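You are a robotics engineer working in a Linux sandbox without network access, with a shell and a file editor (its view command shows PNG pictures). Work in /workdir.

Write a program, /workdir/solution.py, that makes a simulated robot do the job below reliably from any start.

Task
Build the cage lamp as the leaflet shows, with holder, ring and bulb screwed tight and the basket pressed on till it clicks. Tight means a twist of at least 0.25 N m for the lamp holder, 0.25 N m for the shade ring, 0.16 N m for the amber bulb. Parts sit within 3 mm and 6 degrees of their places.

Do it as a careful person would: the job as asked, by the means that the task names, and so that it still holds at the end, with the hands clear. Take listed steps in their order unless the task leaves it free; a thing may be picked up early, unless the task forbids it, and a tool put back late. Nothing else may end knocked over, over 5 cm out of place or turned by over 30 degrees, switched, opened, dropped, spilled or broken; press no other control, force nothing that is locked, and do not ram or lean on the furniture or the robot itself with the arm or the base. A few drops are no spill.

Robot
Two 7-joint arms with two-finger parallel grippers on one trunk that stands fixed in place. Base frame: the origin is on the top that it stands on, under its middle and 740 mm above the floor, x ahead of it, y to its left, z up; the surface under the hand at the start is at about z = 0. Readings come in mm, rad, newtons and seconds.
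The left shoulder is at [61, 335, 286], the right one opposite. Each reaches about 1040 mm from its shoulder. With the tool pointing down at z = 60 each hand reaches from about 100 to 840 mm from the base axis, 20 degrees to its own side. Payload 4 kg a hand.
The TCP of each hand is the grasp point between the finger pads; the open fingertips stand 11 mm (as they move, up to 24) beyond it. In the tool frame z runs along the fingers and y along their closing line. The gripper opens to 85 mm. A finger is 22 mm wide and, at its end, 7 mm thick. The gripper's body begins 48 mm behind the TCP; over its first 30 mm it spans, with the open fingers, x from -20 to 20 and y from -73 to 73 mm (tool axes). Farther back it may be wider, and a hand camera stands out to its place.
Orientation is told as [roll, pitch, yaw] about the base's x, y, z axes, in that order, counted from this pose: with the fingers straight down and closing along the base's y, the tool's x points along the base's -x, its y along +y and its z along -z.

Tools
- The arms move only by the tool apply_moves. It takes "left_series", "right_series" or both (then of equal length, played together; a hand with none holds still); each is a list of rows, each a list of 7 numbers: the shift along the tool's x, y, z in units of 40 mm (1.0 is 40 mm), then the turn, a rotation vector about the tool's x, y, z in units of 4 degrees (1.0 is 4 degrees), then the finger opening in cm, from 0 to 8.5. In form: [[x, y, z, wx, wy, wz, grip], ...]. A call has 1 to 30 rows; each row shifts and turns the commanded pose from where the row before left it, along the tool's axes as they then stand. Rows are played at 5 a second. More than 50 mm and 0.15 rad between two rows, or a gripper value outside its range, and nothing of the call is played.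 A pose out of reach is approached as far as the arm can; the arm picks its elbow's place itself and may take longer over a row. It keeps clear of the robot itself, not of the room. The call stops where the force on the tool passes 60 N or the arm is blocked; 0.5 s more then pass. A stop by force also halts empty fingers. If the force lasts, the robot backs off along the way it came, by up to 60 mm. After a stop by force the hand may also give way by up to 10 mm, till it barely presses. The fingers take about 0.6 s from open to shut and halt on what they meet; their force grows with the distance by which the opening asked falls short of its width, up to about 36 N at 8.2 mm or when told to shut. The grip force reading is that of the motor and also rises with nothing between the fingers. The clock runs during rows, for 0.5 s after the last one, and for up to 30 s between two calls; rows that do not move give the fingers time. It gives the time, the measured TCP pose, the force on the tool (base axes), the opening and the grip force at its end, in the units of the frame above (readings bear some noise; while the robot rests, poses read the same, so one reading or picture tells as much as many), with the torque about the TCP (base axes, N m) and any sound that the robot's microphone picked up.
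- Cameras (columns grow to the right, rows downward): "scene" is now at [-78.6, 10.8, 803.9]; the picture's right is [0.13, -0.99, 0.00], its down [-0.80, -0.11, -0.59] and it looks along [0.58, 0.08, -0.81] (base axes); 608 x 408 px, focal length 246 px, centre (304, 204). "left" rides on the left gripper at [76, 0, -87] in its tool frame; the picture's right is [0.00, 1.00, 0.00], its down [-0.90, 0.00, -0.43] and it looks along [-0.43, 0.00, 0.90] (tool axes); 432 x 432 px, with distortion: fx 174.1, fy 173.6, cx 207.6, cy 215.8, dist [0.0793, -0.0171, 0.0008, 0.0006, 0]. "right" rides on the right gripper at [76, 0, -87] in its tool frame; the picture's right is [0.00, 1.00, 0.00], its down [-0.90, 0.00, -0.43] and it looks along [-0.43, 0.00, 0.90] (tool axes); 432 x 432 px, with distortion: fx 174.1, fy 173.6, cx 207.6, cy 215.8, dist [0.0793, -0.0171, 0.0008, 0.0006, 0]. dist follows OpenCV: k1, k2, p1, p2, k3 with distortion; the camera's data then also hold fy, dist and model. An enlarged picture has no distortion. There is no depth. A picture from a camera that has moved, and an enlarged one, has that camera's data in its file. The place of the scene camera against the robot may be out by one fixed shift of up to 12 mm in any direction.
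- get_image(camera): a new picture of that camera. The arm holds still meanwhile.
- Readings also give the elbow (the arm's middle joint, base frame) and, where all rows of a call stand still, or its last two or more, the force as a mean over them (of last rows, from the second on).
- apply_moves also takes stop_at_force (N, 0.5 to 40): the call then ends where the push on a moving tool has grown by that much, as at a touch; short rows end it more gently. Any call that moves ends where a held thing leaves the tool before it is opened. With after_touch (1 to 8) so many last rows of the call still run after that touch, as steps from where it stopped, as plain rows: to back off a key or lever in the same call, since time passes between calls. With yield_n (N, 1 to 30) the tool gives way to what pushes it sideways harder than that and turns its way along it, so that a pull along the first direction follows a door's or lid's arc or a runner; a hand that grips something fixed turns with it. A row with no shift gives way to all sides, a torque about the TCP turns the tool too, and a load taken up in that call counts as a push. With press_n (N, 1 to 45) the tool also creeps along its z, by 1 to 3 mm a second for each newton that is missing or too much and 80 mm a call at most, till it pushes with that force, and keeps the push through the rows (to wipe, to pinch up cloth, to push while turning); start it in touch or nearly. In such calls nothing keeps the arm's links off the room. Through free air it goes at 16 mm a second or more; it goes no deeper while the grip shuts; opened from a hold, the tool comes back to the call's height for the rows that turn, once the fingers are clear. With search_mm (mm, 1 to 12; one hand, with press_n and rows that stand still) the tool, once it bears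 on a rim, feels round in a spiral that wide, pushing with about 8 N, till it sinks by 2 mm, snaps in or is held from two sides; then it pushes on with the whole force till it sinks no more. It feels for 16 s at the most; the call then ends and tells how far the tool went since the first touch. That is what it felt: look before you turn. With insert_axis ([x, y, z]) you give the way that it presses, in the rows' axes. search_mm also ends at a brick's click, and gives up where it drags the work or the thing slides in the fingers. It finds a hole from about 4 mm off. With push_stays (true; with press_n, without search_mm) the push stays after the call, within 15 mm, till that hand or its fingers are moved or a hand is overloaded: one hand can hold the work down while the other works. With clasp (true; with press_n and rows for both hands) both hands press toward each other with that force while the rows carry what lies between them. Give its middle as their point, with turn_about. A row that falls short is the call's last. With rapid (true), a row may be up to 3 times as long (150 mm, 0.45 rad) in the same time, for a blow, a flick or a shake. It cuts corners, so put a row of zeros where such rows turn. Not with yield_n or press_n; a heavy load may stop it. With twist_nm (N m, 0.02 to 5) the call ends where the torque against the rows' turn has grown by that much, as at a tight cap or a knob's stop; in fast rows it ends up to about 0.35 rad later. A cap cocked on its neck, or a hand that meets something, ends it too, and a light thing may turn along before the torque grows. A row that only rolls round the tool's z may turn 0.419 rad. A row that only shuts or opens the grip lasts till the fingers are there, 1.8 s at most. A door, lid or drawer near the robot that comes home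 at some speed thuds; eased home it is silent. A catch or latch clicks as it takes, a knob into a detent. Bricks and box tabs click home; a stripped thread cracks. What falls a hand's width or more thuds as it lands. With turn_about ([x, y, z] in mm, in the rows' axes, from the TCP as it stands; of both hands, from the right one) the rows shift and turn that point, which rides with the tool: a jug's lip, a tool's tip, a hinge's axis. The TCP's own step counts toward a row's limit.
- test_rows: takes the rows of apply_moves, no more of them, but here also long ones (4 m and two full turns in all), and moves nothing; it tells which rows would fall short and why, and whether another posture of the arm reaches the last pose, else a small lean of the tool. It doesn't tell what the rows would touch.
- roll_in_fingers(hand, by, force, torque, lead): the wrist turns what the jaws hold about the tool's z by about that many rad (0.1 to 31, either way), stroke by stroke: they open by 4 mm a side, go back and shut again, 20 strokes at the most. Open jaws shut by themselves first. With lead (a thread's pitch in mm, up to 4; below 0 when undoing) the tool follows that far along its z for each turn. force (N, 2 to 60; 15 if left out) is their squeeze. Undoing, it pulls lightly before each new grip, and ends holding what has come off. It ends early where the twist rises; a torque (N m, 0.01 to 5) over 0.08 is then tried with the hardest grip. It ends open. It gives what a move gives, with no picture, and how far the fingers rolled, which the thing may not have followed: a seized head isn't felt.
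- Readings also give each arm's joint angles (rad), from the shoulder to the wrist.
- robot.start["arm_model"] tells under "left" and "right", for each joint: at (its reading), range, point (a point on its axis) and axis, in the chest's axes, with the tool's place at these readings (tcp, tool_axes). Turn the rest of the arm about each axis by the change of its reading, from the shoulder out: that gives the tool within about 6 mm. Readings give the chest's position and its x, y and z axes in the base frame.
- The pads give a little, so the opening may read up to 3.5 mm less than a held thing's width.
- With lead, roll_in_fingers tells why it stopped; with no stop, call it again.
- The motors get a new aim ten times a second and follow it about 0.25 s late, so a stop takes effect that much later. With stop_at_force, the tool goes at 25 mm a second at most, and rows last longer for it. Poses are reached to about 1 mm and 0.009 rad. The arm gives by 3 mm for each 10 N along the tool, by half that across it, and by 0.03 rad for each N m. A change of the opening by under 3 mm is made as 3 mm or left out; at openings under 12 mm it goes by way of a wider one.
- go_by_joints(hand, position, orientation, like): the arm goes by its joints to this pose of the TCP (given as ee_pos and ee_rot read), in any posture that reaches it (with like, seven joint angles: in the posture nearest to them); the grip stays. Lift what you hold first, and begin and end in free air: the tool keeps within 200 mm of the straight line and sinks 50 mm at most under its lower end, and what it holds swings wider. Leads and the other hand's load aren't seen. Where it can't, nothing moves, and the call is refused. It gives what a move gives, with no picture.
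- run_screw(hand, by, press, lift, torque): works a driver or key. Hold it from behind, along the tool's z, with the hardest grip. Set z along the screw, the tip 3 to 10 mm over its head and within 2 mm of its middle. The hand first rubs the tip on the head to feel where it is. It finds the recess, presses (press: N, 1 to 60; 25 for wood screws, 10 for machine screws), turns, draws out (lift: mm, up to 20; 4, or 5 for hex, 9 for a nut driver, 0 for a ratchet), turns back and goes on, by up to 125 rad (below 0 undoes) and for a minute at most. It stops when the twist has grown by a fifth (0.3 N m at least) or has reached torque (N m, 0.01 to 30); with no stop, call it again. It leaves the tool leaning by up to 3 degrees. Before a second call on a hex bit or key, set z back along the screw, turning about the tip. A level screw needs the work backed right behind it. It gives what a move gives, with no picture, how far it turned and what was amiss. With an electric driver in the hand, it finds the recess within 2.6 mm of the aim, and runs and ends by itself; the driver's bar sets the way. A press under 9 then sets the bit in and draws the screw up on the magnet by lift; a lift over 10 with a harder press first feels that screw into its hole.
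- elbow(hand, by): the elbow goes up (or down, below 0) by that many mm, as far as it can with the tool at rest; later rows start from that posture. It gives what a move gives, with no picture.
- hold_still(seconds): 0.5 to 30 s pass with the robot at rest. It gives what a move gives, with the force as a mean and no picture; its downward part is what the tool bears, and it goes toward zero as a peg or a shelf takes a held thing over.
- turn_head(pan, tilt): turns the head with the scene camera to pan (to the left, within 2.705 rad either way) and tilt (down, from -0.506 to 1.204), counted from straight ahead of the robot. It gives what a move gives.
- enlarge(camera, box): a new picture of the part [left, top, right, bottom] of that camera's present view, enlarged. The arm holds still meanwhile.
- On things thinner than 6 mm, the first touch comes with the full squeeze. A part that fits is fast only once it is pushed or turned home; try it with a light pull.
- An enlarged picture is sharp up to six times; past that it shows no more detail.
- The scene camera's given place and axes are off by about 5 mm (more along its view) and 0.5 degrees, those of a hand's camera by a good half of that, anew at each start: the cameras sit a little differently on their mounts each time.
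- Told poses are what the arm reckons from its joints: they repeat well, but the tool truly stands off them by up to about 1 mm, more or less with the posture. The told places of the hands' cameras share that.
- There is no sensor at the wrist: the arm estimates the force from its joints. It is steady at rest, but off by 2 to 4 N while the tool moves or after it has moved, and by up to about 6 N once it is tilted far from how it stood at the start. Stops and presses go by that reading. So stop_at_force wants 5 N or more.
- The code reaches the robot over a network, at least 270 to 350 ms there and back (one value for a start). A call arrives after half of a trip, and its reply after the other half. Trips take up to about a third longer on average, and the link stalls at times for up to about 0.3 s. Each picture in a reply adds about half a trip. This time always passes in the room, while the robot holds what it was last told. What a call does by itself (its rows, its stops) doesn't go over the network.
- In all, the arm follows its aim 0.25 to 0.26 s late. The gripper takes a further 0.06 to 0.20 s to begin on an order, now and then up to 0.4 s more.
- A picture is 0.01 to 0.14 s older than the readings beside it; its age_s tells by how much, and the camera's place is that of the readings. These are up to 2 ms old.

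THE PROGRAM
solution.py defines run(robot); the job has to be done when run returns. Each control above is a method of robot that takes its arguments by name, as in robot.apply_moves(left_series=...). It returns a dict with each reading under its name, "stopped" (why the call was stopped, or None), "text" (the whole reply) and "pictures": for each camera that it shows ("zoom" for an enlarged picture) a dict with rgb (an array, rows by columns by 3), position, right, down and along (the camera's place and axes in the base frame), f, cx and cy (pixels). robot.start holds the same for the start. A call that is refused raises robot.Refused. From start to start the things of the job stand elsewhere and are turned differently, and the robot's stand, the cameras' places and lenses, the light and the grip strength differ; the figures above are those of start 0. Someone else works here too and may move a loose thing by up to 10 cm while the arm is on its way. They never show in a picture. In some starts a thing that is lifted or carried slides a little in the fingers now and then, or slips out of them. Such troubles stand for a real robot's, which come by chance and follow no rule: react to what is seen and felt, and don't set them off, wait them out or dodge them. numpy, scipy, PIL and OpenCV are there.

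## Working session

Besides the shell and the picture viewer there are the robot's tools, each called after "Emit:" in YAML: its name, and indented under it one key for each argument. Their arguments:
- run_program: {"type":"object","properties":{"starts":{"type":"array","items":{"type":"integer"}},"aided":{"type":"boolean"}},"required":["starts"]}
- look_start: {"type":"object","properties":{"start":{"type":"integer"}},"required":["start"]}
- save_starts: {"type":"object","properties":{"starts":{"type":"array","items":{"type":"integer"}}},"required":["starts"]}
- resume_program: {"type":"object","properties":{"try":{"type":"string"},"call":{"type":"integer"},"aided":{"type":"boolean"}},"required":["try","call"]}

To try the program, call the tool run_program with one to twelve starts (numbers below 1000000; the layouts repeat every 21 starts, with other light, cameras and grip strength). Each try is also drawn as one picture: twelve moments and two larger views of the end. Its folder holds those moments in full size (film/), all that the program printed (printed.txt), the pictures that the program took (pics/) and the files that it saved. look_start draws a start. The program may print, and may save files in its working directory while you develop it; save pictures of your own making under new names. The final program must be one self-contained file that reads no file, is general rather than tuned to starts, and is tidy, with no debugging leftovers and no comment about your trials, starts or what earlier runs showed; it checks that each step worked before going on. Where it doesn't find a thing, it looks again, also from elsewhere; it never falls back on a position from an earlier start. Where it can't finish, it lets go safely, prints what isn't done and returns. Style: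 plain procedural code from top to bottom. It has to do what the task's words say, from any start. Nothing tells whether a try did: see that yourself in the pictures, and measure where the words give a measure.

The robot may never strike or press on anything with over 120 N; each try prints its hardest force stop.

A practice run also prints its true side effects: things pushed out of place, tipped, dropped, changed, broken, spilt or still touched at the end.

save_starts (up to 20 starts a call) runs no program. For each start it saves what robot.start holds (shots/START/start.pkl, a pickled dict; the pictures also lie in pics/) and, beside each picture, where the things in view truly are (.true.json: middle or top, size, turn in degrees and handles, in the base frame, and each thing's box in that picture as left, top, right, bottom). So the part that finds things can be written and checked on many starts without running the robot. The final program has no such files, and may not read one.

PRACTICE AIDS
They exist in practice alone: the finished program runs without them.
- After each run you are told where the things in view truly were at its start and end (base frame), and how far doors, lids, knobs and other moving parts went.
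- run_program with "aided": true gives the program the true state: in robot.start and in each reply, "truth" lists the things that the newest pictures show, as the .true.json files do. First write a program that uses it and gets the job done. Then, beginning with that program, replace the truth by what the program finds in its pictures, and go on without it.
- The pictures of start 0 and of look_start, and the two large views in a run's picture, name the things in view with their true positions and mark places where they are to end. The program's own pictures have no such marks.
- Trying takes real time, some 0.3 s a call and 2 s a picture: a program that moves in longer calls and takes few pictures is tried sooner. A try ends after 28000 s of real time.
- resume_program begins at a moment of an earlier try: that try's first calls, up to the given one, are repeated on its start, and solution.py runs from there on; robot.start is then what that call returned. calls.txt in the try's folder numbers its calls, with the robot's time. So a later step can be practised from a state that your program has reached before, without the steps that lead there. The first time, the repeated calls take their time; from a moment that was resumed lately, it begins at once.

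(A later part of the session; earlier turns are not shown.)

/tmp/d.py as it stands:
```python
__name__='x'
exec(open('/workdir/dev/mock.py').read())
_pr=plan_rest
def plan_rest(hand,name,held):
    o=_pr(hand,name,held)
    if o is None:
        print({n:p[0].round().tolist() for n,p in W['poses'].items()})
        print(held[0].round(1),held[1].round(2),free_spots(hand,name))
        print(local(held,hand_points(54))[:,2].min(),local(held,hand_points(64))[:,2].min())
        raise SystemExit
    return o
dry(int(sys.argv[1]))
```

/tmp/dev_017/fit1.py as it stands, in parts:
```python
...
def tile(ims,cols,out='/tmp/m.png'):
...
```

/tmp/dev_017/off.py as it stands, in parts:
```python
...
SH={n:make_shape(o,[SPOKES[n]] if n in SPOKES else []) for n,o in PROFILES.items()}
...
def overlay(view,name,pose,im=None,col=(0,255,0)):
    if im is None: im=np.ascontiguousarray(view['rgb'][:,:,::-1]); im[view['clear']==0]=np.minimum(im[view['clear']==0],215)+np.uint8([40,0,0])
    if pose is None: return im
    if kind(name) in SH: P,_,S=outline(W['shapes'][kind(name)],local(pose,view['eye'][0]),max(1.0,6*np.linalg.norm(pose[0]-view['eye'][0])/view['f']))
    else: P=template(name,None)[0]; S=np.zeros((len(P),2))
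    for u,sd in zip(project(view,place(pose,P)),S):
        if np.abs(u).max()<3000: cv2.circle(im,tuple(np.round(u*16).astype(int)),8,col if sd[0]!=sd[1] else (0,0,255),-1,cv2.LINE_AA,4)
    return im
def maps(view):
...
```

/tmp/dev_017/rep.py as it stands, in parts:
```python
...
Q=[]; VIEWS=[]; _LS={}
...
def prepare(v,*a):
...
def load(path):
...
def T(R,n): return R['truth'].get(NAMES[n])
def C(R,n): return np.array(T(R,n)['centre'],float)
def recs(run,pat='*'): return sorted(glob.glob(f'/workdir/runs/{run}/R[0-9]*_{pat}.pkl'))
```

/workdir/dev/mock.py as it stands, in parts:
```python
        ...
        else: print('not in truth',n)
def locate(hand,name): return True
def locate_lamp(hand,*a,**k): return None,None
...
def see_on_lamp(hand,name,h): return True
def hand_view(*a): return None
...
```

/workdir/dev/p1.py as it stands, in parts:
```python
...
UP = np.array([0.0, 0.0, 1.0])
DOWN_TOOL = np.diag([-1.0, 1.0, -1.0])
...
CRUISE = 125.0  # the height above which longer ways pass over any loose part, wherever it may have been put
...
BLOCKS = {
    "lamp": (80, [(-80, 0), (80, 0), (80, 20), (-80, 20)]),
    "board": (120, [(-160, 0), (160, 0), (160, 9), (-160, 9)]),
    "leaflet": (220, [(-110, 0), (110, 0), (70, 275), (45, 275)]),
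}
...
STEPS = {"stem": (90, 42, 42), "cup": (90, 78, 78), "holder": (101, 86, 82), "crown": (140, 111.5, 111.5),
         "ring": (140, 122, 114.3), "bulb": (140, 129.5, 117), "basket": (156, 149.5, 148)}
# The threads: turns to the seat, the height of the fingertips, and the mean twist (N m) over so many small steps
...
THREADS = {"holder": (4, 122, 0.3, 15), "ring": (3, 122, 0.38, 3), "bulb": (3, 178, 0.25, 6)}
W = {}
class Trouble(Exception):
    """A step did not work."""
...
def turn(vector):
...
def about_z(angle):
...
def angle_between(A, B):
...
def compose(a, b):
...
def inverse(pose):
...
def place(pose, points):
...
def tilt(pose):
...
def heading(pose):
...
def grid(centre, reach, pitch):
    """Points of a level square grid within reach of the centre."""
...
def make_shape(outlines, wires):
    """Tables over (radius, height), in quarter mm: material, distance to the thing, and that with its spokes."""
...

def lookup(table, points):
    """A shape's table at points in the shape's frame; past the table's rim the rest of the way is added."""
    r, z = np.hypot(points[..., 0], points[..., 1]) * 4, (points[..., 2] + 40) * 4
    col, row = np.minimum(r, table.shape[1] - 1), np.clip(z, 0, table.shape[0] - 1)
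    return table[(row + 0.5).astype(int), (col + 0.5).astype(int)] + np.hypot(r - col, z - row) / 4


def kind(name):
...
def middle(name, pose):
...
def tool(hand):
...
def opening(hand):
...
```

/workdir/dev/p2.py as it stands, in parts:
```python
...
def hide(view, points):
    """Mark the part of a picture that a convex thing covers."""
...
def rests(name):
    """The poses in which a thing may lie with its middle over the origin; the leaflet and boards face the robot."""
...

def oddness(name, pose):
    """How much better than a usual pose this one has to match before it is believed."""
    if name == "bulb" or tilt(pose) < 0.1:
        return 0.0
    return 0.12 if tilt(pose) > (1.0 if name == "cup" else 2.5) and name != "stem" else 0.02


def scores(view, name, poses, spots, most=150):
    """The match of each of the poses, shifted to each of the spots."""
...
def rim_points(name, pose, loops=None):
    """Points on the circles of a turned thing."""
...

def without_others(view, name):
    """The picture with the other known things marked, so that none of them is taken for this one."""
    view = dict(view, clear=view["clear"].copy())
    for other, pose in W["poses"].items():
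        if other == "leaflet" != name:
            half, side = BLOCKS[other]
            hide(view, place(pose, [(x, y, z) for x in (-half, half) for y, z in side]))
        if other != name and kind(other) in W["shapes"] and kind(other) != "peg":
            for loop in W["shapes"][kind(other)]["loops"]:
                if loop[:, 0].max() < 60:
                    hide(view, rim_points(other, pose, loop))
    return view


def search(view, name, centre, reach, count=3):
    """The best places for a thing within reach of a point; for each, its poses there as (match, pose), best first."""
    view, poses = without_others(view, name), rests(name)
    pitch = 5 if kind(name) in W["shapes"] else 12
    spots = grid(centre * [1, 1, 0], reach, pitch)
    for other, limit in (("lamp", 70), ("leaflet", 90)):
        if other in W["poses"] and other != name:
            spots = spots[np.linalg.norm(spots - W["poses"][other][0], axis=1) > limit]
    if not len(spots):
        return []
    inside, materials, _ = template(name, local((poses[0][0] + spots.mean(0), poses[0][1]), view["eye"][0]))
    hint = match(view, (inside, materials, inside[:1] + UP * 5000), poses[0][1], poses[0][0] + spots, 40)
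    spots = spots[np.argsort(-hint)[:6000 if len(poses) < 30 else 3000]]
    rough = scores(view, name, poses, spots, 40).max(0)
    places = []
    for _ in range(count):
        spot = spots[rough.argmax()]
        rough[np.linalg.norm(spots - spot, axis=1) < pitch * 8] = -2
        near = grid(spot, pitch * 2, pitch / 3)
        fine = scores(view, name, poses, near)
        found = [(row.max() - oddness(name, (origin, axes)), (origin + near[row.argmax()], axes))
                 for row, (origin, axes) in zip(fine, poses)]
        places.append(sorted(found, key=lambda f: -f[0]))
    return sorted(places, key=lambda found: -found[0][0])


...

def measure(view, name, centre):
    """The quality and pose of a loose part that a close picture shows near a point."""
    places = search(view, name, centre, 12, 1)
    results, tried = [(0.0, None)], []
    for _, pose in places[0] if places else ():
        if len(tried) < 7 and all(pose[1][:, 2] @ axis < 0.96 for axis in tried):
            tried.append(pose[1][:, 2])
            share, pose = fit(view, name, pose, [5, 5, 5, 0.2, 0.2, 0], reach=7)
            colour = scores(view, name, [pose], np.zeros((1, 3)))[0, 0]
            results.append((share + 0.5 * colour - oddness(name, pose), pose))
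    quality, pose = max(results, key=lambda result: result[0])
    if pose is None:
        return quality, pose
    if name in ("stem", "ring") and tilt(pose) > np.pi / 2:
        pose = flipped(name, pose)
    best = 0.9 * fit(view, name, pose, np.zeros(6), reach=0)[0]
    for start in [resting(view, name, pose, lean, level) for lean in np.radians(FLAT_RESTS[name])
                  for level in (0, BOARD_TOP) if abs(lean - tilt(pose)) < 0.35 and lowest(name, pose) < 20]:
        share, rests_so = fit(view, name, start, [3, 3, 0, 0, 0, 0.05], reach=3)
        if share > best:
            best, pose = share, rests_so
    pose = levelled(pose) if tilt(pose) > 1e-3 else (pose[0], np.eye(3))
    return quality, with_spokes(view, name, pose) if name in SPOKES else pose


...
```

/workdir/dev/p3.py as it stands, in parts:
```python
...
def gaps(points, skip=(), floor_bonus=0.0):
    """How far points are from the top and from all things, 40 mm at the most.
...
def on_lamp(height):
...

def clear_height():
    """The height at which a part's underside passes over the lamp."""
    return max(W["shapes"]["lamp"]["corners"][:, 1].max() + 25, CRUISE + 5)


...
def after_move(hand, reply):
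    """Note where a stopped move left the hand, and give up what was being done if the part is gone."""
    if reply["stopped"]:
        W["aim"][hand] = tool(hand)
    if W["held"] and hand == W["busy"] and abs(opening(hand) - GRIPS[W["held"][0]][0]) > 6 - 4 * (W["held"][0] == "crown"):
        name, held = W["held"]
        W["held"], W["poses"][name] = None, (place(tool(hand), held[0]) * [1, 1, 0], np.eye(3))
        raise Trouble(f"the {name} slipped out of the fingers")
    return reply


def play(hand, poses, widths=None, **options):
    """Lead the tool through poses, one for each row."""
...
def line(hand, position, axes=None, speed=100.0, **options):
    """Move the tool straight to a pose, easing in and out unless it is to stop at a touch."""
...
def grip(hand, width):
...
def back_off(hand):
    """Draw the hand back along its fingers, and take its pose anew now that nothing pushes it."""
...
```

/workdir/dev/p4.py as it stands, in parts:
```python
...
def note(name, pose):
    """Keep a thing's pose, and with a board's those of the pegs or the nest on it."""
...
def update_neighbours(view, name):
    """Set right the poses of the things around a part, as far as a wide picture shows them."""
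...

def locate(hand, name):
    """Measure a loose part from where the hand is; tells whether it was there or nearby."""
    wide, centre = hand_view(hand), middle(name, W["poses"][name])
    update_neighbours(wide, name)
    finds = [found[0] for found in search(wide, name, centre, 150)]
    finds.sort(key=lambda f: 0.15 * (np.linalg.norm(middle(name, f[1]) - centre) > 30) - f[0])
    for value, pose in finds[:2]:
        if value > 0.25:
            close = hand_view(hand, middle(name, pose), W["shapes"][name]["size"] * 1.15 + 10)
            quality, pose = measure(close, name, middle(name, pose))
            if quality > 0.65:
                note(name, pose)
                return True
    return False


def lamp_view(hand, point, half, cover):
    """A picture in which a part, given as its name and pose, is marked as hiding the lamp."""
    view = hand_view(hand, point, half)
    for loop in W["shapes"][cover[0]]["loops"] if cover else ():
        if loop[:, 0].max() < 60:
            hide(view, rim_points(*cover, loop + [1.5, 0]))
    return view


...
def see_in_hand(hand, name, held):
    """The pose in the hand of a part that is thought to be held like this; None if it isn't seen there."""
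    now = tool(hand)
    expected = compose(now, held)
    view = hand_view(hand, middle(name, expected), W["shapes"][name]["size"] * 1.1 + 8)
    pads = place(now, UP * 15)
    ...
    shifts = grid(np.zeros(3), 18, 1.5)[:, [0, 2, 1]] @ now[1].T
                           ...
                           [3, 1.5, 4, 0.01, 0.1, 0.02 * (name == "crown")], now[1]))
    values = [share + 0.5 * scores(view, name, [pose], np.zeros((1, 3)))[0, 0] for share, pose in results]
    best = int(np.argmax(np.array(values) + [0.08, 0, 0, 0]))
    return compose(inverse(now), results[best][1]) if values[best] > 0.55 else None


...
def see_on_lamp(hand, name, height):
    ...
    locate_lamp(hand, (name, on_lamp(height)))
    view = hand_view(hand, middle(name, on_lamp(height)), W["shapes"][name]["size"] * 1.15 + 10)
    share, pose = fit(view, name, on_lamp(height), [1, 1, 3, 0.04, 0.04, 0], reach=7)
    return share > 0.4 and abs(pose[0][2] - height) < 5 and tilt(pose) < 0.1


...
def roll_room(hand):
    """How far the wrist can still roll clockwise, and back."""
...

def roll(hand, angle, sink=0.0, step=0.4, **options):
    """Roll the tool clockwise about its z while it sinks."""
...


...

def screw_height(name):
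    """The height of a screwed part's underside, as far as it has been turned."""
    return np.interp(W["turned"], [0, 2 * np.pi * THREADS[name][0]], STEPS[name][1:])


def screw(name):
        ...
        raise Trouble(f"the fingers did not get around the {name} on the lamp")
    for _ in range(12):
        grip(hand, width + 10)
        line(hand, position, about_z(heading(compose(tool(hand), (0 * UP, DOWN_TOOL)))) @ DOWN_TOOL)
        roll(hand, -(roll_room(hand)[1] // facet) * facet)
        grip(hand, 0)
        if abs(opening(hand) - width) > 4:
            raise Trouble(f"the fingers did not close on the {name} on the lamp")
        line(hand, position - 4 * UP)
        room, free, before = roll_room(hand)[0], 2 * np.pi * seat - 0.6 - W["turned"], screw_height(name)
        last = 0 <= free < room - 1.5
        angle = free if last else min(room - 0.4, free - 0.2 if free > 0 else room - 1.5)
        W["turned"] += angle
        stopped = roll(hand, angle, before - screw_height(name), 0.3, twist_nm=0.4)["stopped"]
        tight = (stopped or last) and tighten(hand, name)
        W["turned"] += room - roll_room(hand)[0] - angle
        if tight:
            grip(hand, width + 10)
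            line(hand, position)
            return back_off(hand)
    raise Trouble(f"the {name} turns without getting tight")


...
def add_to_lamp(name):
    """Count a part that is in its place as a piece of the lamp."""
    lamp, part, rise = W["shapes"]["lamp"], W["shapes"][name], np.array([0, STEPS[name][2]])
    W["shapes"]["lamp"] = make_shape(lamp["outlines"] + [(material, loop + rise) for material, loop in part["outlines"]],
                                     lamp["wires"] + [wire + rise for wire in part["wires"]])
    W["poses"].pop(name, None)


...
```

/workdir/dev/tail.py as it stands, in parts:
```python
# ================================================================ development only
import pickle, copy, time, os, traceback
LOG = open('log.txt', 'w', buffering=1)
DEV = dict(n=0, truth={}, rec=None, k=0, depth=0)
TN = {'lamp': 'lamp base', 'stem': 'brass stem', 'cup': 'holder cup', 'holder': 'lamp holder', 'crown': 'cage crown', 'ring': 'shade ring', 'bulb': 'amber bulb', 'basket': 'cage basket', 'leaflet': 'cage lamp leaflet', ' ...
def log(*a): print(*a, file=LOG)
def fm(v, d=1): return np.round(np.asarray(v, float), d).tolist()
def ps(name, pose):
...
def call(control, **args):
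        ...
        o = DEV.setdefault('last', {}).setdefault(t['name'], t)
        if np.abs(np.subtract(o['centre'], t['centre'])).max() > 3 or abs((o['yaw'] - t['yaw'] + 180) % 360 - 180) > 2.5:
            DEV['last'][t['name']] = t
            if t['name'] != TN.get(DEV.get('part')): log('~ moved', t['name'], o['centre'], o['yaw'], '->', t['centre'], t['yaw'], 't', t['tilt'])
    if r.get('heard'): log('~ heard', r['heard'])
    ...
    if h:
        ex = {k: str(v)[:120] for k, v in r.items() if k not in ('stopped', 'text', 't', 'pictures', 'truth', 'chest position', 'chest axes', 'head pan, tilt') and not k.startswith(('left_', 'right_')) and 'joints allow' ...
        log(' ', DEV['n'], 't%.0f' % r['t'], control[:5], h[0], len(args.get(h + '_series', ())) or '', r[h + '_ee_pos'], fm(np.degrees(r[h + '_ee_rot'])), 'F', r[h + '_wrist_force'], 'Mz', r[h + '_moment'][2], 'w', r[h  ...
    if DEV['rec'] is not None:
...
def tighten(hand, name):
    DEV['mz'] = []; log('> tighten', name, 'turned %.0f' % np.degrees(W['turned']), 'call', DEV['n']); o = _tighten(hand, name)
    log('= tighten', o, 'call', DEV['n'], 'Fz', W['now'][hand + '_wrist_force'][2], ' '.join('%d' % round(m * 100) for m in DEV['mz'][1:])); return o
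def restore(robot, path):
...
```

View /tmp/m.png

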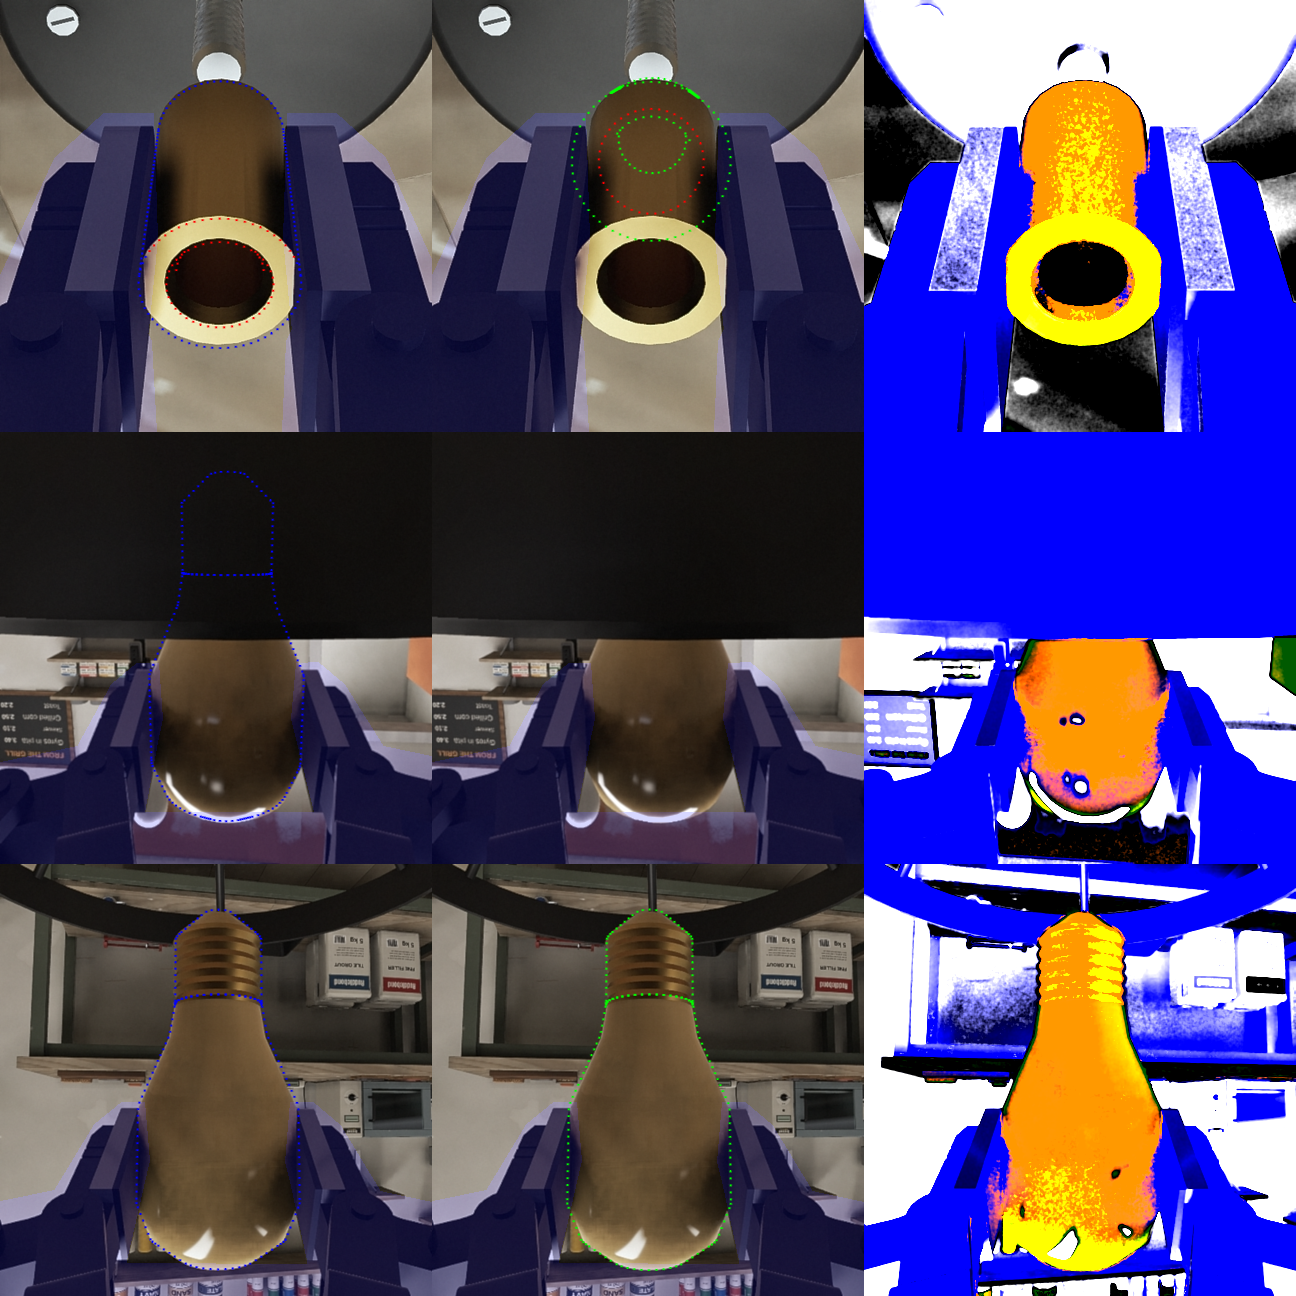

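```bash
cd /workdir && export OMP_NUM_THREADS=1 OPENBLAS_NUM_THREADS=1 && cp -r dev /tmp/dev_022 && python3 - <<'E'
def sub(f,a,b):
    s=open(f).read(); assert s.count(a)==1,(f,a,s.count(a)); open(f,'w').write(s.replace(a,b))
p1,p2,p3,p4=['dev/p%d.py'%i for i in (1,2,3,4)]
sub(p1,'"bulb": (140, 129.5, 117)','"bulb": (140, 129.5, 118.6)')
sub(p4,'''    values = [share + 0.5 * scores(view, name, [pose], np.zeros((1, 3)))[0, 0] for share, pose in results]
    best = int(np.argmax(np.array(values) + [0.08, 0, 0, 0]))
''','''    values = [share + 0.5 * scores(view, name, [pose], np.zeros((1, 3)))[0, 0] for share, pose in results]
    surprises = [0.4 * angle_between(pose[1], expected[1]) for _, pose in results]
    best = int(np.argmax(np.array(values) - surprises + [0.08, 0, 0, 0]))
''')
s=open(p4).read()
a=s.index('def roll(hand, angle'); b=s.index('def screw_height')
s=s[:a]+'''def roll(hand, angle, sink=0.0, pause=0, **options):
    """Roll the tool clockwise about its z while it sinks, then rest for some rows; what it grips counts as turned."""
    (position, axes), before = W["aim"][hand], tool(hand)
    count = max(int(np.ceil(abs(angle) / (0.3 if angle > 0 else 0.4))), 1)
    shares = np.r_[np.arange(1, count + 1) / count, np.ones(pause)]
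    reply = play(hand, [(position - UP * sink * s, axes @ about_z(angle * s)) for s in shares], **options)
    if W["grip"][hand] == 0:
        W["turned"] += (heading(compose(inverse(before), tool(hand))) + 0.5) % (2 * np.pi) - 0.5
    return reply


def tighten(hand, name):
    """Turn the part on in small steps, with the lamp pressed onto the top; tells whether it became tight.

    The twist is felt at rest after each step, and counted from what was felt while the thread still ran free.
    """
    _, _, wanted, count = THREADS[name]
    line(hand, W["aim"][hand][0] - 4 * UP, speed=15)
    felt = []
    while len(felt) < 60 and roll_room(hand)[0] > 0.05:
        felt.append(roll(hand, 0.03, pause=2)[hand + "_moment"][2])
        if len(felt) >= count and np.mean(felt[-count:]) - np.clip(np.mean(felt[:8]), 0, 0.12) > wanted:
            return True
    return False


'''+s[b:]
open(p4,'w').write(s)
sub(p4,'''def screw_height(name):
    """The height of a screwed part's underside, as far as it has been turned."""
    return np.interp(W["turned"], [0, 2 * np.pi * THREADS[name][0]], STEPS[name][1:])''','''def screw_height(name, more=0.0):
    """The height of a screwed part's underside, as far as it has been turned and so much more."""
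    return np.interp(W["turned"] + more, [0, 2 * np.pi * THREADS[name][0]], STEPS[name][1:])''')
s=open(p4).read()
a=s.index('    for _ in range(12):\n        grip(hand, width + 10)'); b=s.index('    raise Trouble(f"the {name} turns without')
s=s[:a]+'''    for _ in range(12):
        grip(hand, width + 10)
        W["aim"][hand] = tool(hand)
        line(hand, position, about_z(heading(compose(tool(hand), (0 * UP, DOWN_TOOL)))) @ DOWN_TOOL)
        roll(hand, -(roll_room(hand)[1] // facet) * facet)
        grip(hand, 0)
        if abs(opening(hand) - width) > 4:
            raise Trouble(f"the fingers did not close on the {name} on the lamp")
        line(hand, position - 4 * UP)
        room, free = roll_room(hand)[0], 2 * np.pi * seat - 0.6 - W["turned"]
        last = 0 <= free < room - 1.5
        angle = free if last else min(room - 0.4, free - 0.2 if free > 0 else room - 1.5)
        stopped = roll(hand, angle, screw_height(name) - screw_height(name, angle), twist_nm=0.4)["stopped"]
        tight = (stopped or last) and tighten(hand, name)
        grip(hand, width + 10)
        line(hand, position)
        if tight:
            return back_off(hand)
'''+s[b:]
open(p4,'w').write(s)
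# seated shape
sub(p4,'''    view = hand_view(hand, middle(name, on_lamp(height)), W["shapes"][name]["size"] * 1.15 + 10)
    share, pose = fit(view, name, on_lamp(height), [1, 1, 3, 0.04, 0.04, 0], reach=7)
''','''    part, below = W["shapes"][name], moved(W["shapes"]["lamp"]["outlines"], -height)
    both = make_shape(below + part["outlines"], [])
    W["shapes"]["seated"] = dict(part, skin=both["skin"], paint=both["paint"])
    view = hand_view(hand, middle(name, on_lamp(height)), part["size"] * 1.15 + 10)
    share, pose = fit(view, "seated", on_lamp(height), [1, 1, 3, 0.04, 0.04, 0], reach=7)
''')
sub(p4,'''    lamp, part, rise = W["shapes"]["lamp"], W["shapes"][name], np.array([0, STEPS[name][2]])
    W["shapes"]["lamp"] = make_shape(lamp["outlines"] + [(material, loop + rise) for material, loop in part["outlines"]],
                                     lamp["wires"] + [wire + rise for wire in part["wires"]])
''','''    lamp, part, height = W["shapes"]["lamp"], W["shapes"][name], STEPS[name][2]
    W["shapes"]["lamp"] = make_shape(lamp["outlines"] + moved(part["outlines"], height),
                                     lamp["wires"] + [np.add(wire, [0, height]) for wire in part["wires"]])
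''')
sub(p1,'''def lookup(table''','''def moved(outlines, rise):
    return [(material, np.add(loop, [0, rise])) for material, loop in outlines]


def lookup(table''')
E
cat > /tmp/ol.py <<'E'
exec(open('/workdir/dev/rep.py').read())
_fit=fit; L=[]
def fit(*a,**k):
    r=_fit(*a,**k); L.append((a,k,r)); return r
for p in sum([recs(r,'see_on_lamp') for r in sys.argv[1:]],[]):
    R=load(p); h,n,z=R['args']
    if n=='bulb' and z==117: z=118.6
    if '017' in p: Q[:]=Q[-1:]; ll=locate_lamp; locate_lamp=lambda *a:0
    o=see_on_lamp(h,n,z); a,k,r=L[-1]
    if '017' in p: locate_lamp=ll
    old=_fit(a[0],n,*a[2:],**k)
    print(p[14:28],n,z,o,'new %.2f dz %.1f t%.1f | old %.2f dz %.1f'%(r[0],r[1][0][2]-z,np.degrees(tilt(r[1])),old[0],old[1][0][2]-z),'true dz %.1f'%(C(R,n)[2]-SH[n]['middle'][2]-z),flush=True)
E
python3 /tmp/ol.py '022*'
```

```text
022_start0/R01 stem 42 True new 0.64 dz 2.2 t0.2 | old 0.64 dz 2.8 true dz 0.0
022_start0/R02 cup 78 True new 0.85 dz 1.1 t0.2 | old 0.68 dz 1.1 true dz 0.5
022_start0/R03 holder 86.0 True new 0.66 dz 1.5 t0.6 | old 0.65 dz 1.5 true dz -0.2
022_start0/R03 holder 82 True new 0.67 dz 1.5 t0.4 | old 0.66 dz 1.5 true dz -0.2
022_start0/R04 crown 111.5 True new 0.68 dz 1.9 t0.3 | old 0.64 dz 1.9 true dz 0.0
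022_start0/R04 ring 122.0 True new 0.71 dz 2.8 t1.7 | old 0.63 dz 2.8 true dz 0.5
022_start0/R04 ring 114.3 True new 0.47 dz 2.6 t0.3 | old 0.43 dz 2.8 true dz 0.2
022_start0/R05 bulb 129.5 True new 0.64 dz -0.8 t1.6 | old 0.65 dz -0.8 true dz 0.0
022_start0/R05 bulb 118.6 True new 0.73 dz 0.7 t0.2 | old 0.68 dz 1.2 true dz -0.1
022_start0/R06 basket 148 True new 0.68 dz 1.8 t0.3 | old 0.60 dz 1.8 true dz 0.0
022_start1/R01 stem 42 True new 0.62 dz 1.2 t0.0 | old 0.62 dz 1.6 true dz 0.0
022_start1/R02 cup 78 True new 0.83 dz 1.1 t0.0 | old 0.68 dz 1.0 true dz 0.5
022_start1/R03 holder 86.0 True new 0.69 dz 0.9 t0.6 | old 0.68 dz 0.9 true dz -0.2
022_start1/R03 holder 82 True new 0.69 dz 0.8 t0.5 | old 0.68 dz 0.8 true dz -0.2
022_start1/R04 crown 111.5 True new 0.76 dz 1.7 t0.3 | old 0.72 dz 1.7 true dz 0.0
022_start12/R0 stem 42 True new 0.70 dz 2.2 t0.3 | old 0.70 dz 2.5 true dz 0.0
022_start12/R0 cup 78 True new 0.77 dz 1.4 t0.2 | old 0.63 dz 1.4 true dz 0.5
022_start12/R0 holder 86.0 True new 0.69 dz 1.1 t0.5 | old 0.69 dz 1.1 true dz -0.2
022_start12/R0 holder 82 True new 0.70 dz 1.2 t0.5 | old 0.70 dz 1.2 true dz -0.2
022_start12/R0 crown 111.5 True new 0.75 dz 1.3 t0.2 | old 0.71 dz 1.3 true dz 0.0
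022_start12/R0 ring 122.0 True new 0.46 dz 2.3 t1.0 | old 0.47 dz 2.3 true dz 0.5
022_start12/R0 ring 114.3 True new 0.45 dz 2.7 t0.3 | old 0.43 dz 2.9 true dz 0.2
022_start12/R0 bulb 129.5 True new 0.76 dz 0.4 t1.1 | old 0.75 dz 0.4 true dz 0.0
022_start12/R0 bulb 118.6 True new 0.66 dz 0.1 t0.3 | old 0.66 dz 0.9 true dz -0.1
022_start12/R0 basket 148 True new 0.72 dz 1.6 t0.2 | old 0.64 dz 1.7 true dz 0.0
022_start4/R02 stem 42 True new 0.58 dz 0.7 t0.2 | old 0.58 dz 1.0 true dz 0.0
022_start4/R02 cup 78 True new 0.85 dz 1.3 t0.2 | old 0.70 dz 1.4 true dz 0.5
022_start4/R03 holder 86.0 True new 0.71 dz 1.1 t0.5 | old 0.71 dz 1.1 true dz -0.2
022_start4/R03 holder 82 True new 0.74 dz 0.8 t0.6 | old 0.73 dz 0.8 true dz -0.2
022_start4/R04 crown 111.5 True new 0.75 dz 1.6 t0.1 | old 0.71 dz 1.6 true dz 0.0
022_start4/R05 ring 122.0 True new 0.75 dz 2.6 t1.7 | old 0.69 dz 2.5 true dz 0.5
022_start4/R05 ring 114.3 True new 0.78 dz 2.8 t0.6 | old 0.67 dz 2.7 true dz 0.2
022_start4/R06 bulb 129.5 True new 0.73 dz -0.6 t1.5 | old 0.73 dz -0.6 true dz 0.0
022_start4/R06 bulb 118.6 True new 0.73 dz 0.2 t0.2 | old 0.69 dz 0.8 true dz -0.1
022_start4/R06 basket 148 True new 0.79 dz 1.2 t0.3 | old 0.70 dz 1.3 true dz 0.0
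```

```bash
cd /workdir && export OMP_NUM_THREADS=1 OPENBLAS_NUM_THREADS=1 && cat > /tmp/v2.py <<'E'
exec(open('/workdir/dev/rep.py').read())
ims=[]
_fit=fit; L=[]
def fit(*a,**k):
    r=_fit(*a,**k); L.append(r); return r
for p in sys.argv[1:]:
    R=load('/workdir/runs/'+p+'_see_on_lamp.pkl'); h,n,z=R['args']
    o=see_on_lamp(h,n,z); v=VIEWS[-1]
    ims.append(overlay(v,'seated',on_lamp(z),col=(255,0,0))); ims.append(overlay(v,'seated',L[-1][1])); ims.append(maps(v))
tile(ims,3)
E
python3 /tmp/v2.py 022_start0/R048 022_start12/R052 022_start4/R053
```

```text
Traceback (most recent call last):
  File "/tmp/v2.py", line 9, in <module>
    ims.append(overlay(v,'seated',on_lamp(z),col=(255,0,0))); ims.append(overlay(v,'seated',L[-1][1])); ims.append(maps(v))
               ~~~~~~~^^^^^^^^^^^^^^^^^^^^^^^^^^^^^^^^^^^^^
  File "<string>", line 16, in overlay
  File "<string>", line 130, in template
TypeError: unsupported operand type(s) for -: 'float' and 'NoneType'
```

View /tmp/m.png

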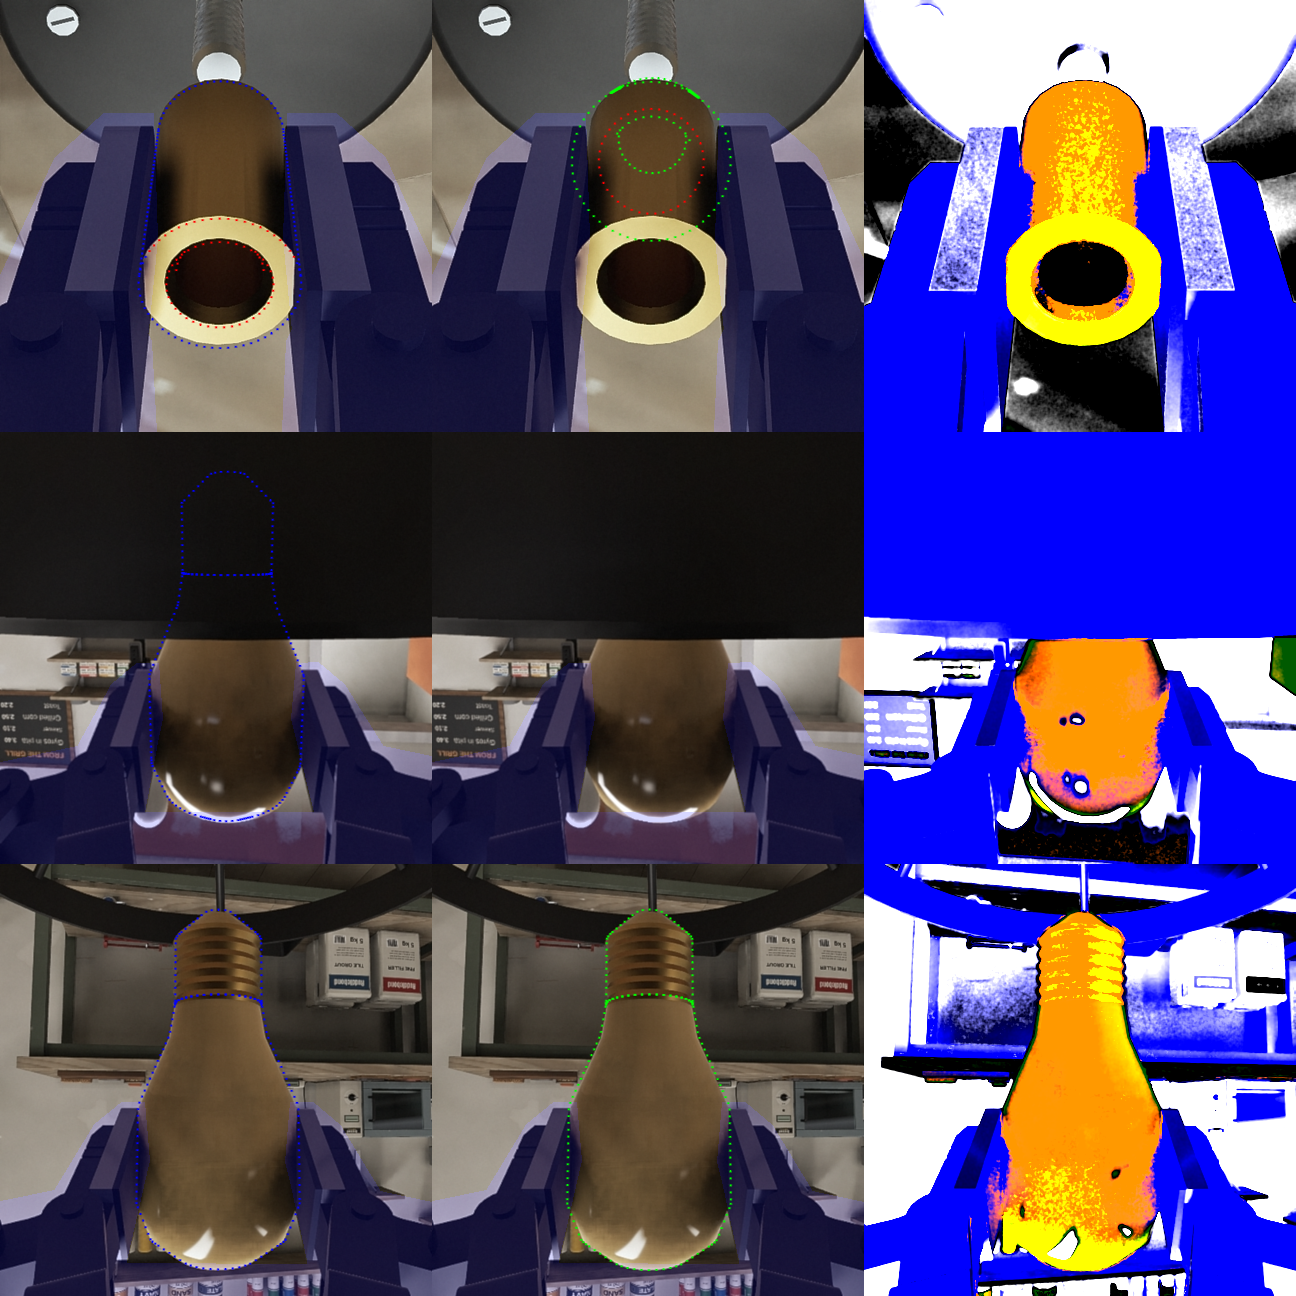

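```bash
cd /workdir && export OMP_NUM_THREADS=1 OPENBLAS_NUM_THREADS=1 && sed -i "s/if kind(name) in SH: P/if kind(name) in W['shapes']: P/" dev/off.py && python3 /tmp/v2.py 022_start0/R048 022_start12/R052 022_start4/R053
```

```text
(no output)
```

View /tmp/m.png

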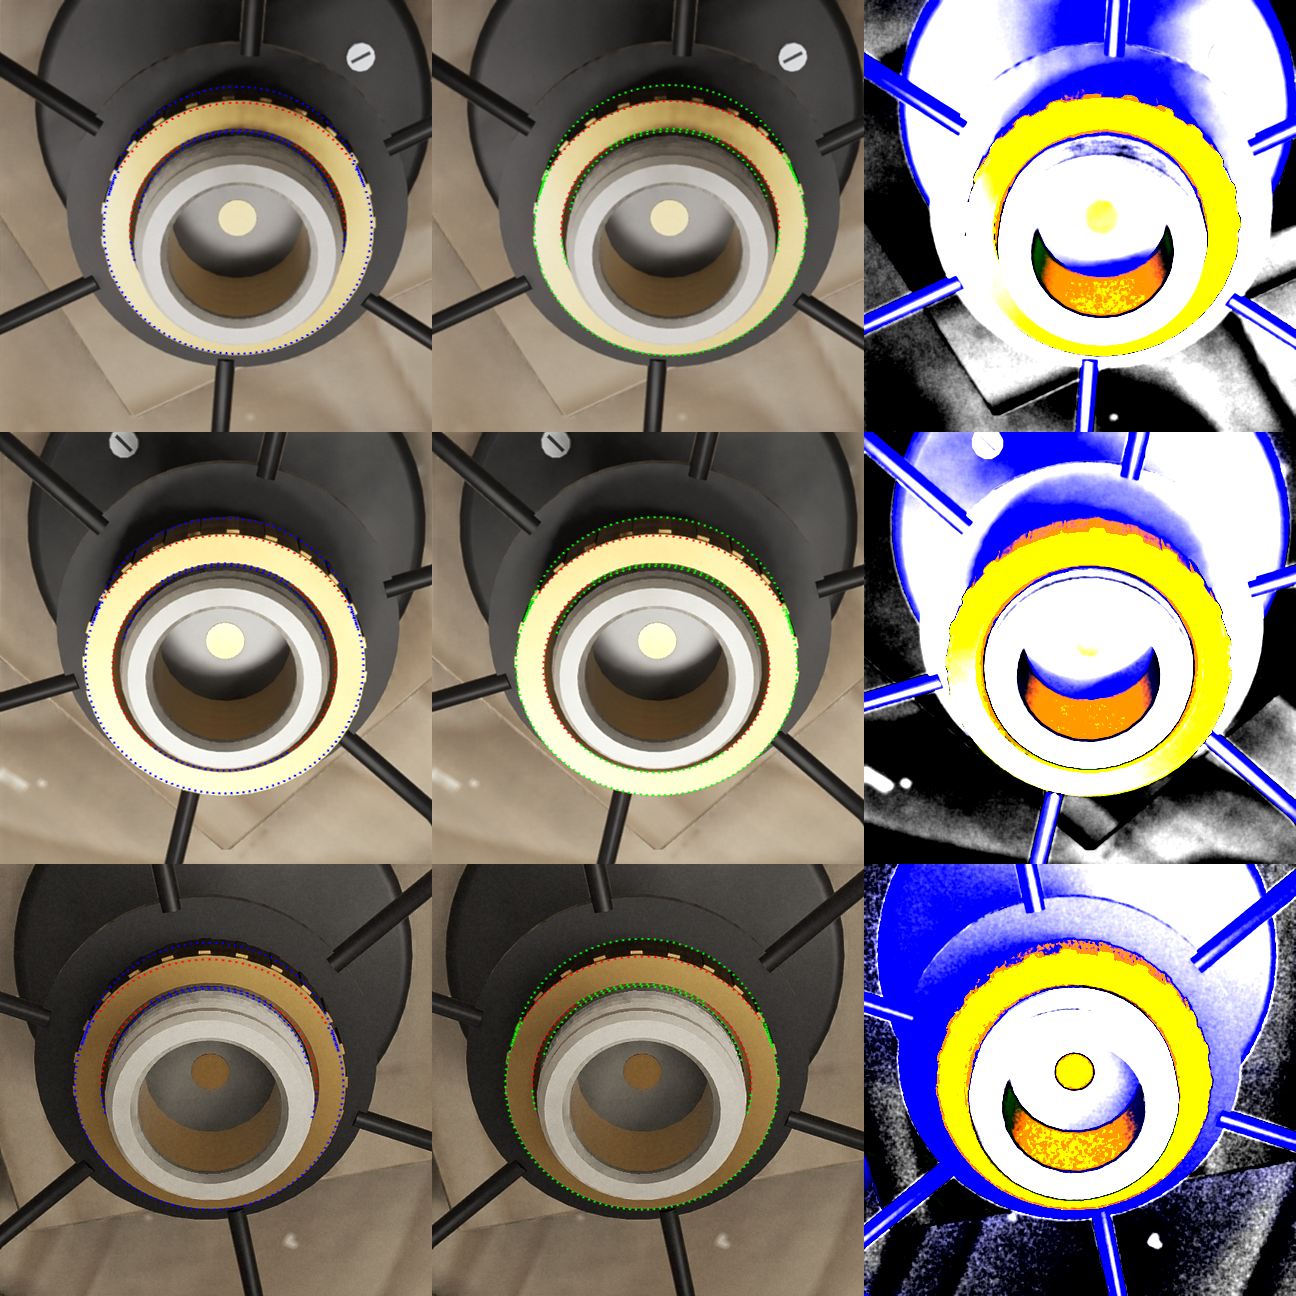

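```bash
cd /workdir && export OMP_NUM_THREADS=1 OPENBLAS_NUM_THREADS=1 && cat > /tmp/ol2.py <<'E'
exec(open('/workdir/dev/rep.py').read())
_fit=fit; L=[]
def fit(*a,**k):
    r=_fit(*a,**k); L.append((a,k,r)); return r
order=list(STEPS)
for p in sum([recs(r,'see_on_lamp') for r in sys.argv[1:]],[])+[recs(r,'locate_lamp')[11] for r in ('022_start0','022_start1','022_start4')]:
    R=load(p)
    if R['fn']=='locate_lamp': h,m=R['args'][0],'stem'
    else:
        h,n,z=R['args']
        if n=='basket' or abs(z-STEPS[n][2])>2: continue
        add_to_lamp(n); m=order[order.index(n)+1]
    if m in('crown','basket'): Q[:]=[Q[0],Q[0]]
    o=see_on_lamp(h,m,STEPS[m][1]); a,k,r=L[-1]
    print(p[14:28],m,o,'share %.2f dz %.1f t%.1f'%(r[0],r[1][0][2]-STEPS[m][1],np.degrees(tilt(r[1]))),flush=True)
E
python3 /tmp/ol2.py '022*'
```

```text
022_start0/R01 cup False share 0.30 dz -3.0 t1.5
022_start0/R02 holder False share 0.25 dz -6.4 t3.8
022_start0/R03 crown False share 0.18 dz -0.5 t1.0
022_start0/R04 ring False share 0.19 dz -0.1 t1.1
022_start0/R04 bulb False share 0.10 dz -0.1 t2.4
022_start0/R05 basket False share 0.31 dz 1.8 t0.9
022_start1/R01 cup False share 0.25 dz -2.8 t1.6
022_start1/R02 holder False share 0.21 dz 0.1 t1.0
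022_start1/R03 crown False share 0.16 dz 0.8 t0.8
022_start1/R04 ring False share 0.18 dz -0.8 t1.2
022_start12/R0 cup False share 0.24 dz -1.3 t0.2
022_start12/R0 holder False share 0.23 dz -3.5 t5.0
022_start12/R0 crown False share 0.15 dz 2.1 t1.6
022_start12/R0 ring False share 0.18 dz -0.5 t1.2
022_start12/R0 bulb False share 0.11 dz 0.1 t2.1
022_start12/R0 basket False share 0.32 dz 2.1 t0.9
022_start4/R02 cup False share 0.23 dz -1.8 t1.3
022_start4/R02 holder False share 0.22 dz -0.2 t3.1
022_start4/R03 crown False share 0.12 dz 0.9 t0.8
022_start4/R04 ring False share 0.19 dz -0.3 t0.5
022_start4/R05 bulb False share 0.17 dz 0.2 t1.7
022_start4/R06 basket False share 0.34 dz 1.7 t0.8
022_start0/R01 stem False share 0.13 dz 0.8 t0.1
022_start1/R01 stem False share 0.19 dz 1.1 t0.1
022_start4/R01 stem False share 0.11 dz -0.1 t0.2
```

```bash
cd /workdir && export OMP_NUM_THREADS=1 OPENBLAS_NUM_THREADS=1 && cat > /tmp/ed.py <<'E'
def sub(f,a,b):
    s=open(f).read(); assert s.count(a)==1,(f,a,s.count(a)); open(f,'w').write(s.replace(a,b))
def between(f,a,b,new):
    s=open(f).read(); i=s.index(a); j=s.index(b,i); open(f,'w').write(s[:i]+new+s[j:])
p1,p2,p3,p4=['/workdir/dev/p%d.py'%i for i in (1,2,3,4)]
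E
python3 - <<'E'
exec(open('/tmp/ed.py').read())
sub(p4,'return share > 0.4 and abs(pose[0][2] - height) < 5 and tilt(pose) < 0.1','return share > (0.3 if name == "ring" else 0.45) and abs(pose[0][2] - height - 1) < 4.5 and tilt(pose) < 0.1')
sub(p2,'''def oddness(name, pose):''','''def tumbles(name):
    """The poses in which a part may have come to lie on other things, with its middle at the origin."""
    frames = [about_z(np.radians(bearing)) @ turn([0, np.radians(lean), 0]) for lean in range(0, 181, 20)
              for bearing in range(0, 360, 30 if lean % 180 else 360)]
    return [(-axes @ W["shapes"][name]["middle"], axes) for axes in frames]


def oddness(name, pose):''')
between(p2,'def without_others','def search(','''def without_others(view, names):
    """The picture with the other known things marked, so that none of them is taken for these."""
    view = dict(view, clear=view["clear"].copy())
    for other, pose in W["poses"].items():
        if other == "leaflet" and other not in names:
            half, side = BLOCKS[other]
            hide(view, place(pose, [(x, y, z) for x in (-half, half) for y, z in side]))
        if other not in names and kind(other) in W["shapes"] and kind(other) != "peg":
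            for loop in W["shapes"][kind(other)]["loops"]:
                if loop[:, 0].max() < 60:
                    hide(view, rim_points(other, pose, loop))
    return view


''')
between(p2,'def search(','    if not len(spots):','''def search(view, name, centre, reach, count=3, heights=()):
    """The best places for a thing within reach of a point; for each, its poses there as (match, pose), best first.

    It is sought on the top and the boards, or, with heights for its middle, lying anyhow on other things.
    """
    pitch = 5 if kind(name) in W["shapes"] else 12
    spots = grid(centre * [1, 1, 0], reach, pitch)
    if len(heights):
        view, poses = without_others(view, (name, "lamp")), tumbles(name)
        spots = np.vstack([spots + UP * height for height in heights])
        spots = spots[gaps(spots, [name]) < W["shapes"][name]["size"]]
    else:
        view, poses = without_others(view, (name,)), rests(name)
        for other, limit in (("lamp", 70), ("leaflet", 90)):
            if other in W["poses"] and other != name:
                spots = spots[np.linalg.norm(spots - W["poses"][other][0], axis=1) > limit]
''')
sub(p2,'''def measure(view, name, centre):
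    """The quality and pose of a loose part that a close picture shows near a point."""
    places = search(view, name, centre, 12, 1)
''','''def measure(view, name, centre, aloft):
    """The quality and pose of a loose part that a close picture shows near a point, on the top or aloft."""
    places = search(view, name, centre, 12, 1, centre[2] + np.array([-15, 0, 15]) if aloft else ())
''')
sub(p2,'share, pose = fit(view, name, pose, [5, 5, 5, 0.2, 0.2, 0], reach=7)','share, pose = fit(view, name, pose, [5, 5, 10 if aloft else 5, 0.2, 0.2, 0], reach=7)')
between(p4,'def locate(hand','def lamp_view','''def locate(hand, name):
    """Measure a loose part from where the hand is, also if it lies on something; tells whether it was found."""
    wide, centre = hand_view(hand), middle(name, W["poses"][name])
    update_neighbours(wide, name)
    for aloft in (False, True):
        heights = np.arange(40, lamp_top() + 70, 25) if aloft else ()
        finds = [found[0] for found in search(wide, name, centre, 150, 3, heights)]
        finds.sort(key=lambda f: 0.15 * (np.linalg.norm(middle(name, f[1]) - centre) > 30) - f[0])
        for value, pose in finds[:2]:
            if value > 0.25:
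                close = hand_view(hand, middle(name, pose), W["shapes"][name]["size"] * 1.15 + 10)
                quality, pose = measure(close, name, middle(name, pose), aloft)
                if quality > (0.8 if aloft else 0.65):
                    note(name, pose)
                    return True
    return False


''')
sub(p3,'''def clear_height():
    """The height at which a part's underside passes over the lamp."""
    return max(W["shapes"]["lamp"]["corners"][:, 1].max() + 25, CRUISE + 5)
''','''def lamp_top():
    return W["shapes"]["lamp"]["corners"][:, 1].max()


def clear_height():
    """The height at which a part's underside passes over the lamp."""
    return max(lamp_top() + 25, CRUISE + 5)
''')
sub(p3,'''        name, held = W["held"]
        W["held"], W["poses"][name] = None, (place(tool(hand), held[0]) * [1, 1, 0], np.eye(3))
''','''        name, held = W["held"]
        below = place(tool(hand), held[0]) * [1, 1, 0]
        below[2] = lamp_top() if np.linalg.norm(below - on_lamp(0)[0]) < 70 else 0
        W["held"], W["poses"][name] = None, (below, np.eye(3))
''')
s=open('/workdir/dev/tail.py').read()
s=s.replace("""            if t['name'] != TN.get(DEV.get('part')): log(""","""            if t['name'] != TN.get(DEV.get('part')) and (t['name'] == 'lamp base' or math.dist(t['centre'][:2], DEV['truth'].get('lamp base', t)['centre'][:2]) > 8): log(""").replace("import pickle,","import math, pickle,").replace("abs((o['yaw'] - t['yaw'] + 180) % 360 - 180) > 2.5","abs((o['yaw'] - t['yaw'] + 180) % 360 - 180) > 5.5")
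s=s.replace("fm(r[h + '_joint angles'], 2) if control[:2] == 'go' else ''","fm(r[h + '_joint angles'], 2) if control[:2] == 'go' or len(args.get(h + '_series', ())) > 9 else '', 'E', fm(r[h + '_elbow'], 0)")
s=s.replace("log('= tighten', o, 'call'","log('= tighten', o, 'turned %.0f' % np.degrees(W['turned']), 'call'")
open('/workdir/dev/tail.py','w').write(s)
E
grep -n "without_others" dev/p*.py
cat > /tmp/al.py <<'E'
exec(open('/workdir/dev/rep.py').read())
R=load('/workdir/runs/022_start1/R044_locate.pkl'); h,n=R['args']
wide=hand_view(h); t0=time.time()
F=search(wide,n,middle(n,W['poses'][n]),150,3,np.arange(40,lamp_top()+70,25)); print(time.time()-t0, T(R,n))
ims=[]
for f in F: print('%.2f'%f[0][0],ps(n,f[0][1])); ims.append(overlay(wide,n,f[0][1]))
q,p=measure(prepare(dict(wide),True),n,middle(n,F[0][0][1]),True); print(q,ps(n,p)); ims.append(overlay(wide,n,p))
tile(ims,2)
E
python3 /tmp/al.py
```

```text
dev/p2.py:204:def without_others(view, names):
dev/p2.py:226:        view, poses = without_others(view, (name, "lamp")), tumbles(name)
dev/p2.py:230:        view, poses = without_others(view, (name,)), rests(name)
1.6067640781402588 {'name': 'shade ring', 'centre': [543.0, 27.0, 137.0], 'size': [54.0, 54.0, 13.0], 'yaw': -128.0, 'tilt': 39, 'foot_top_z': [112.0, 161.0]}
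0.89 o[539.9, 22.3, 135.0] m[542.0, 25.9, 140.0] t40.0 h60
0.73 o[532.5, 36.0, 86.8] m[535.3, 40.9, 90.0] t60.0 h60
0.64 o[505.6, 79.2, 38.9] m[512.0, 79.2, 40.0] t80.0 h0
1.1174211312981084 o[541.1, 22.4, 133.1] m[542.9, 26.2, 138.1] t40.1 h64
```

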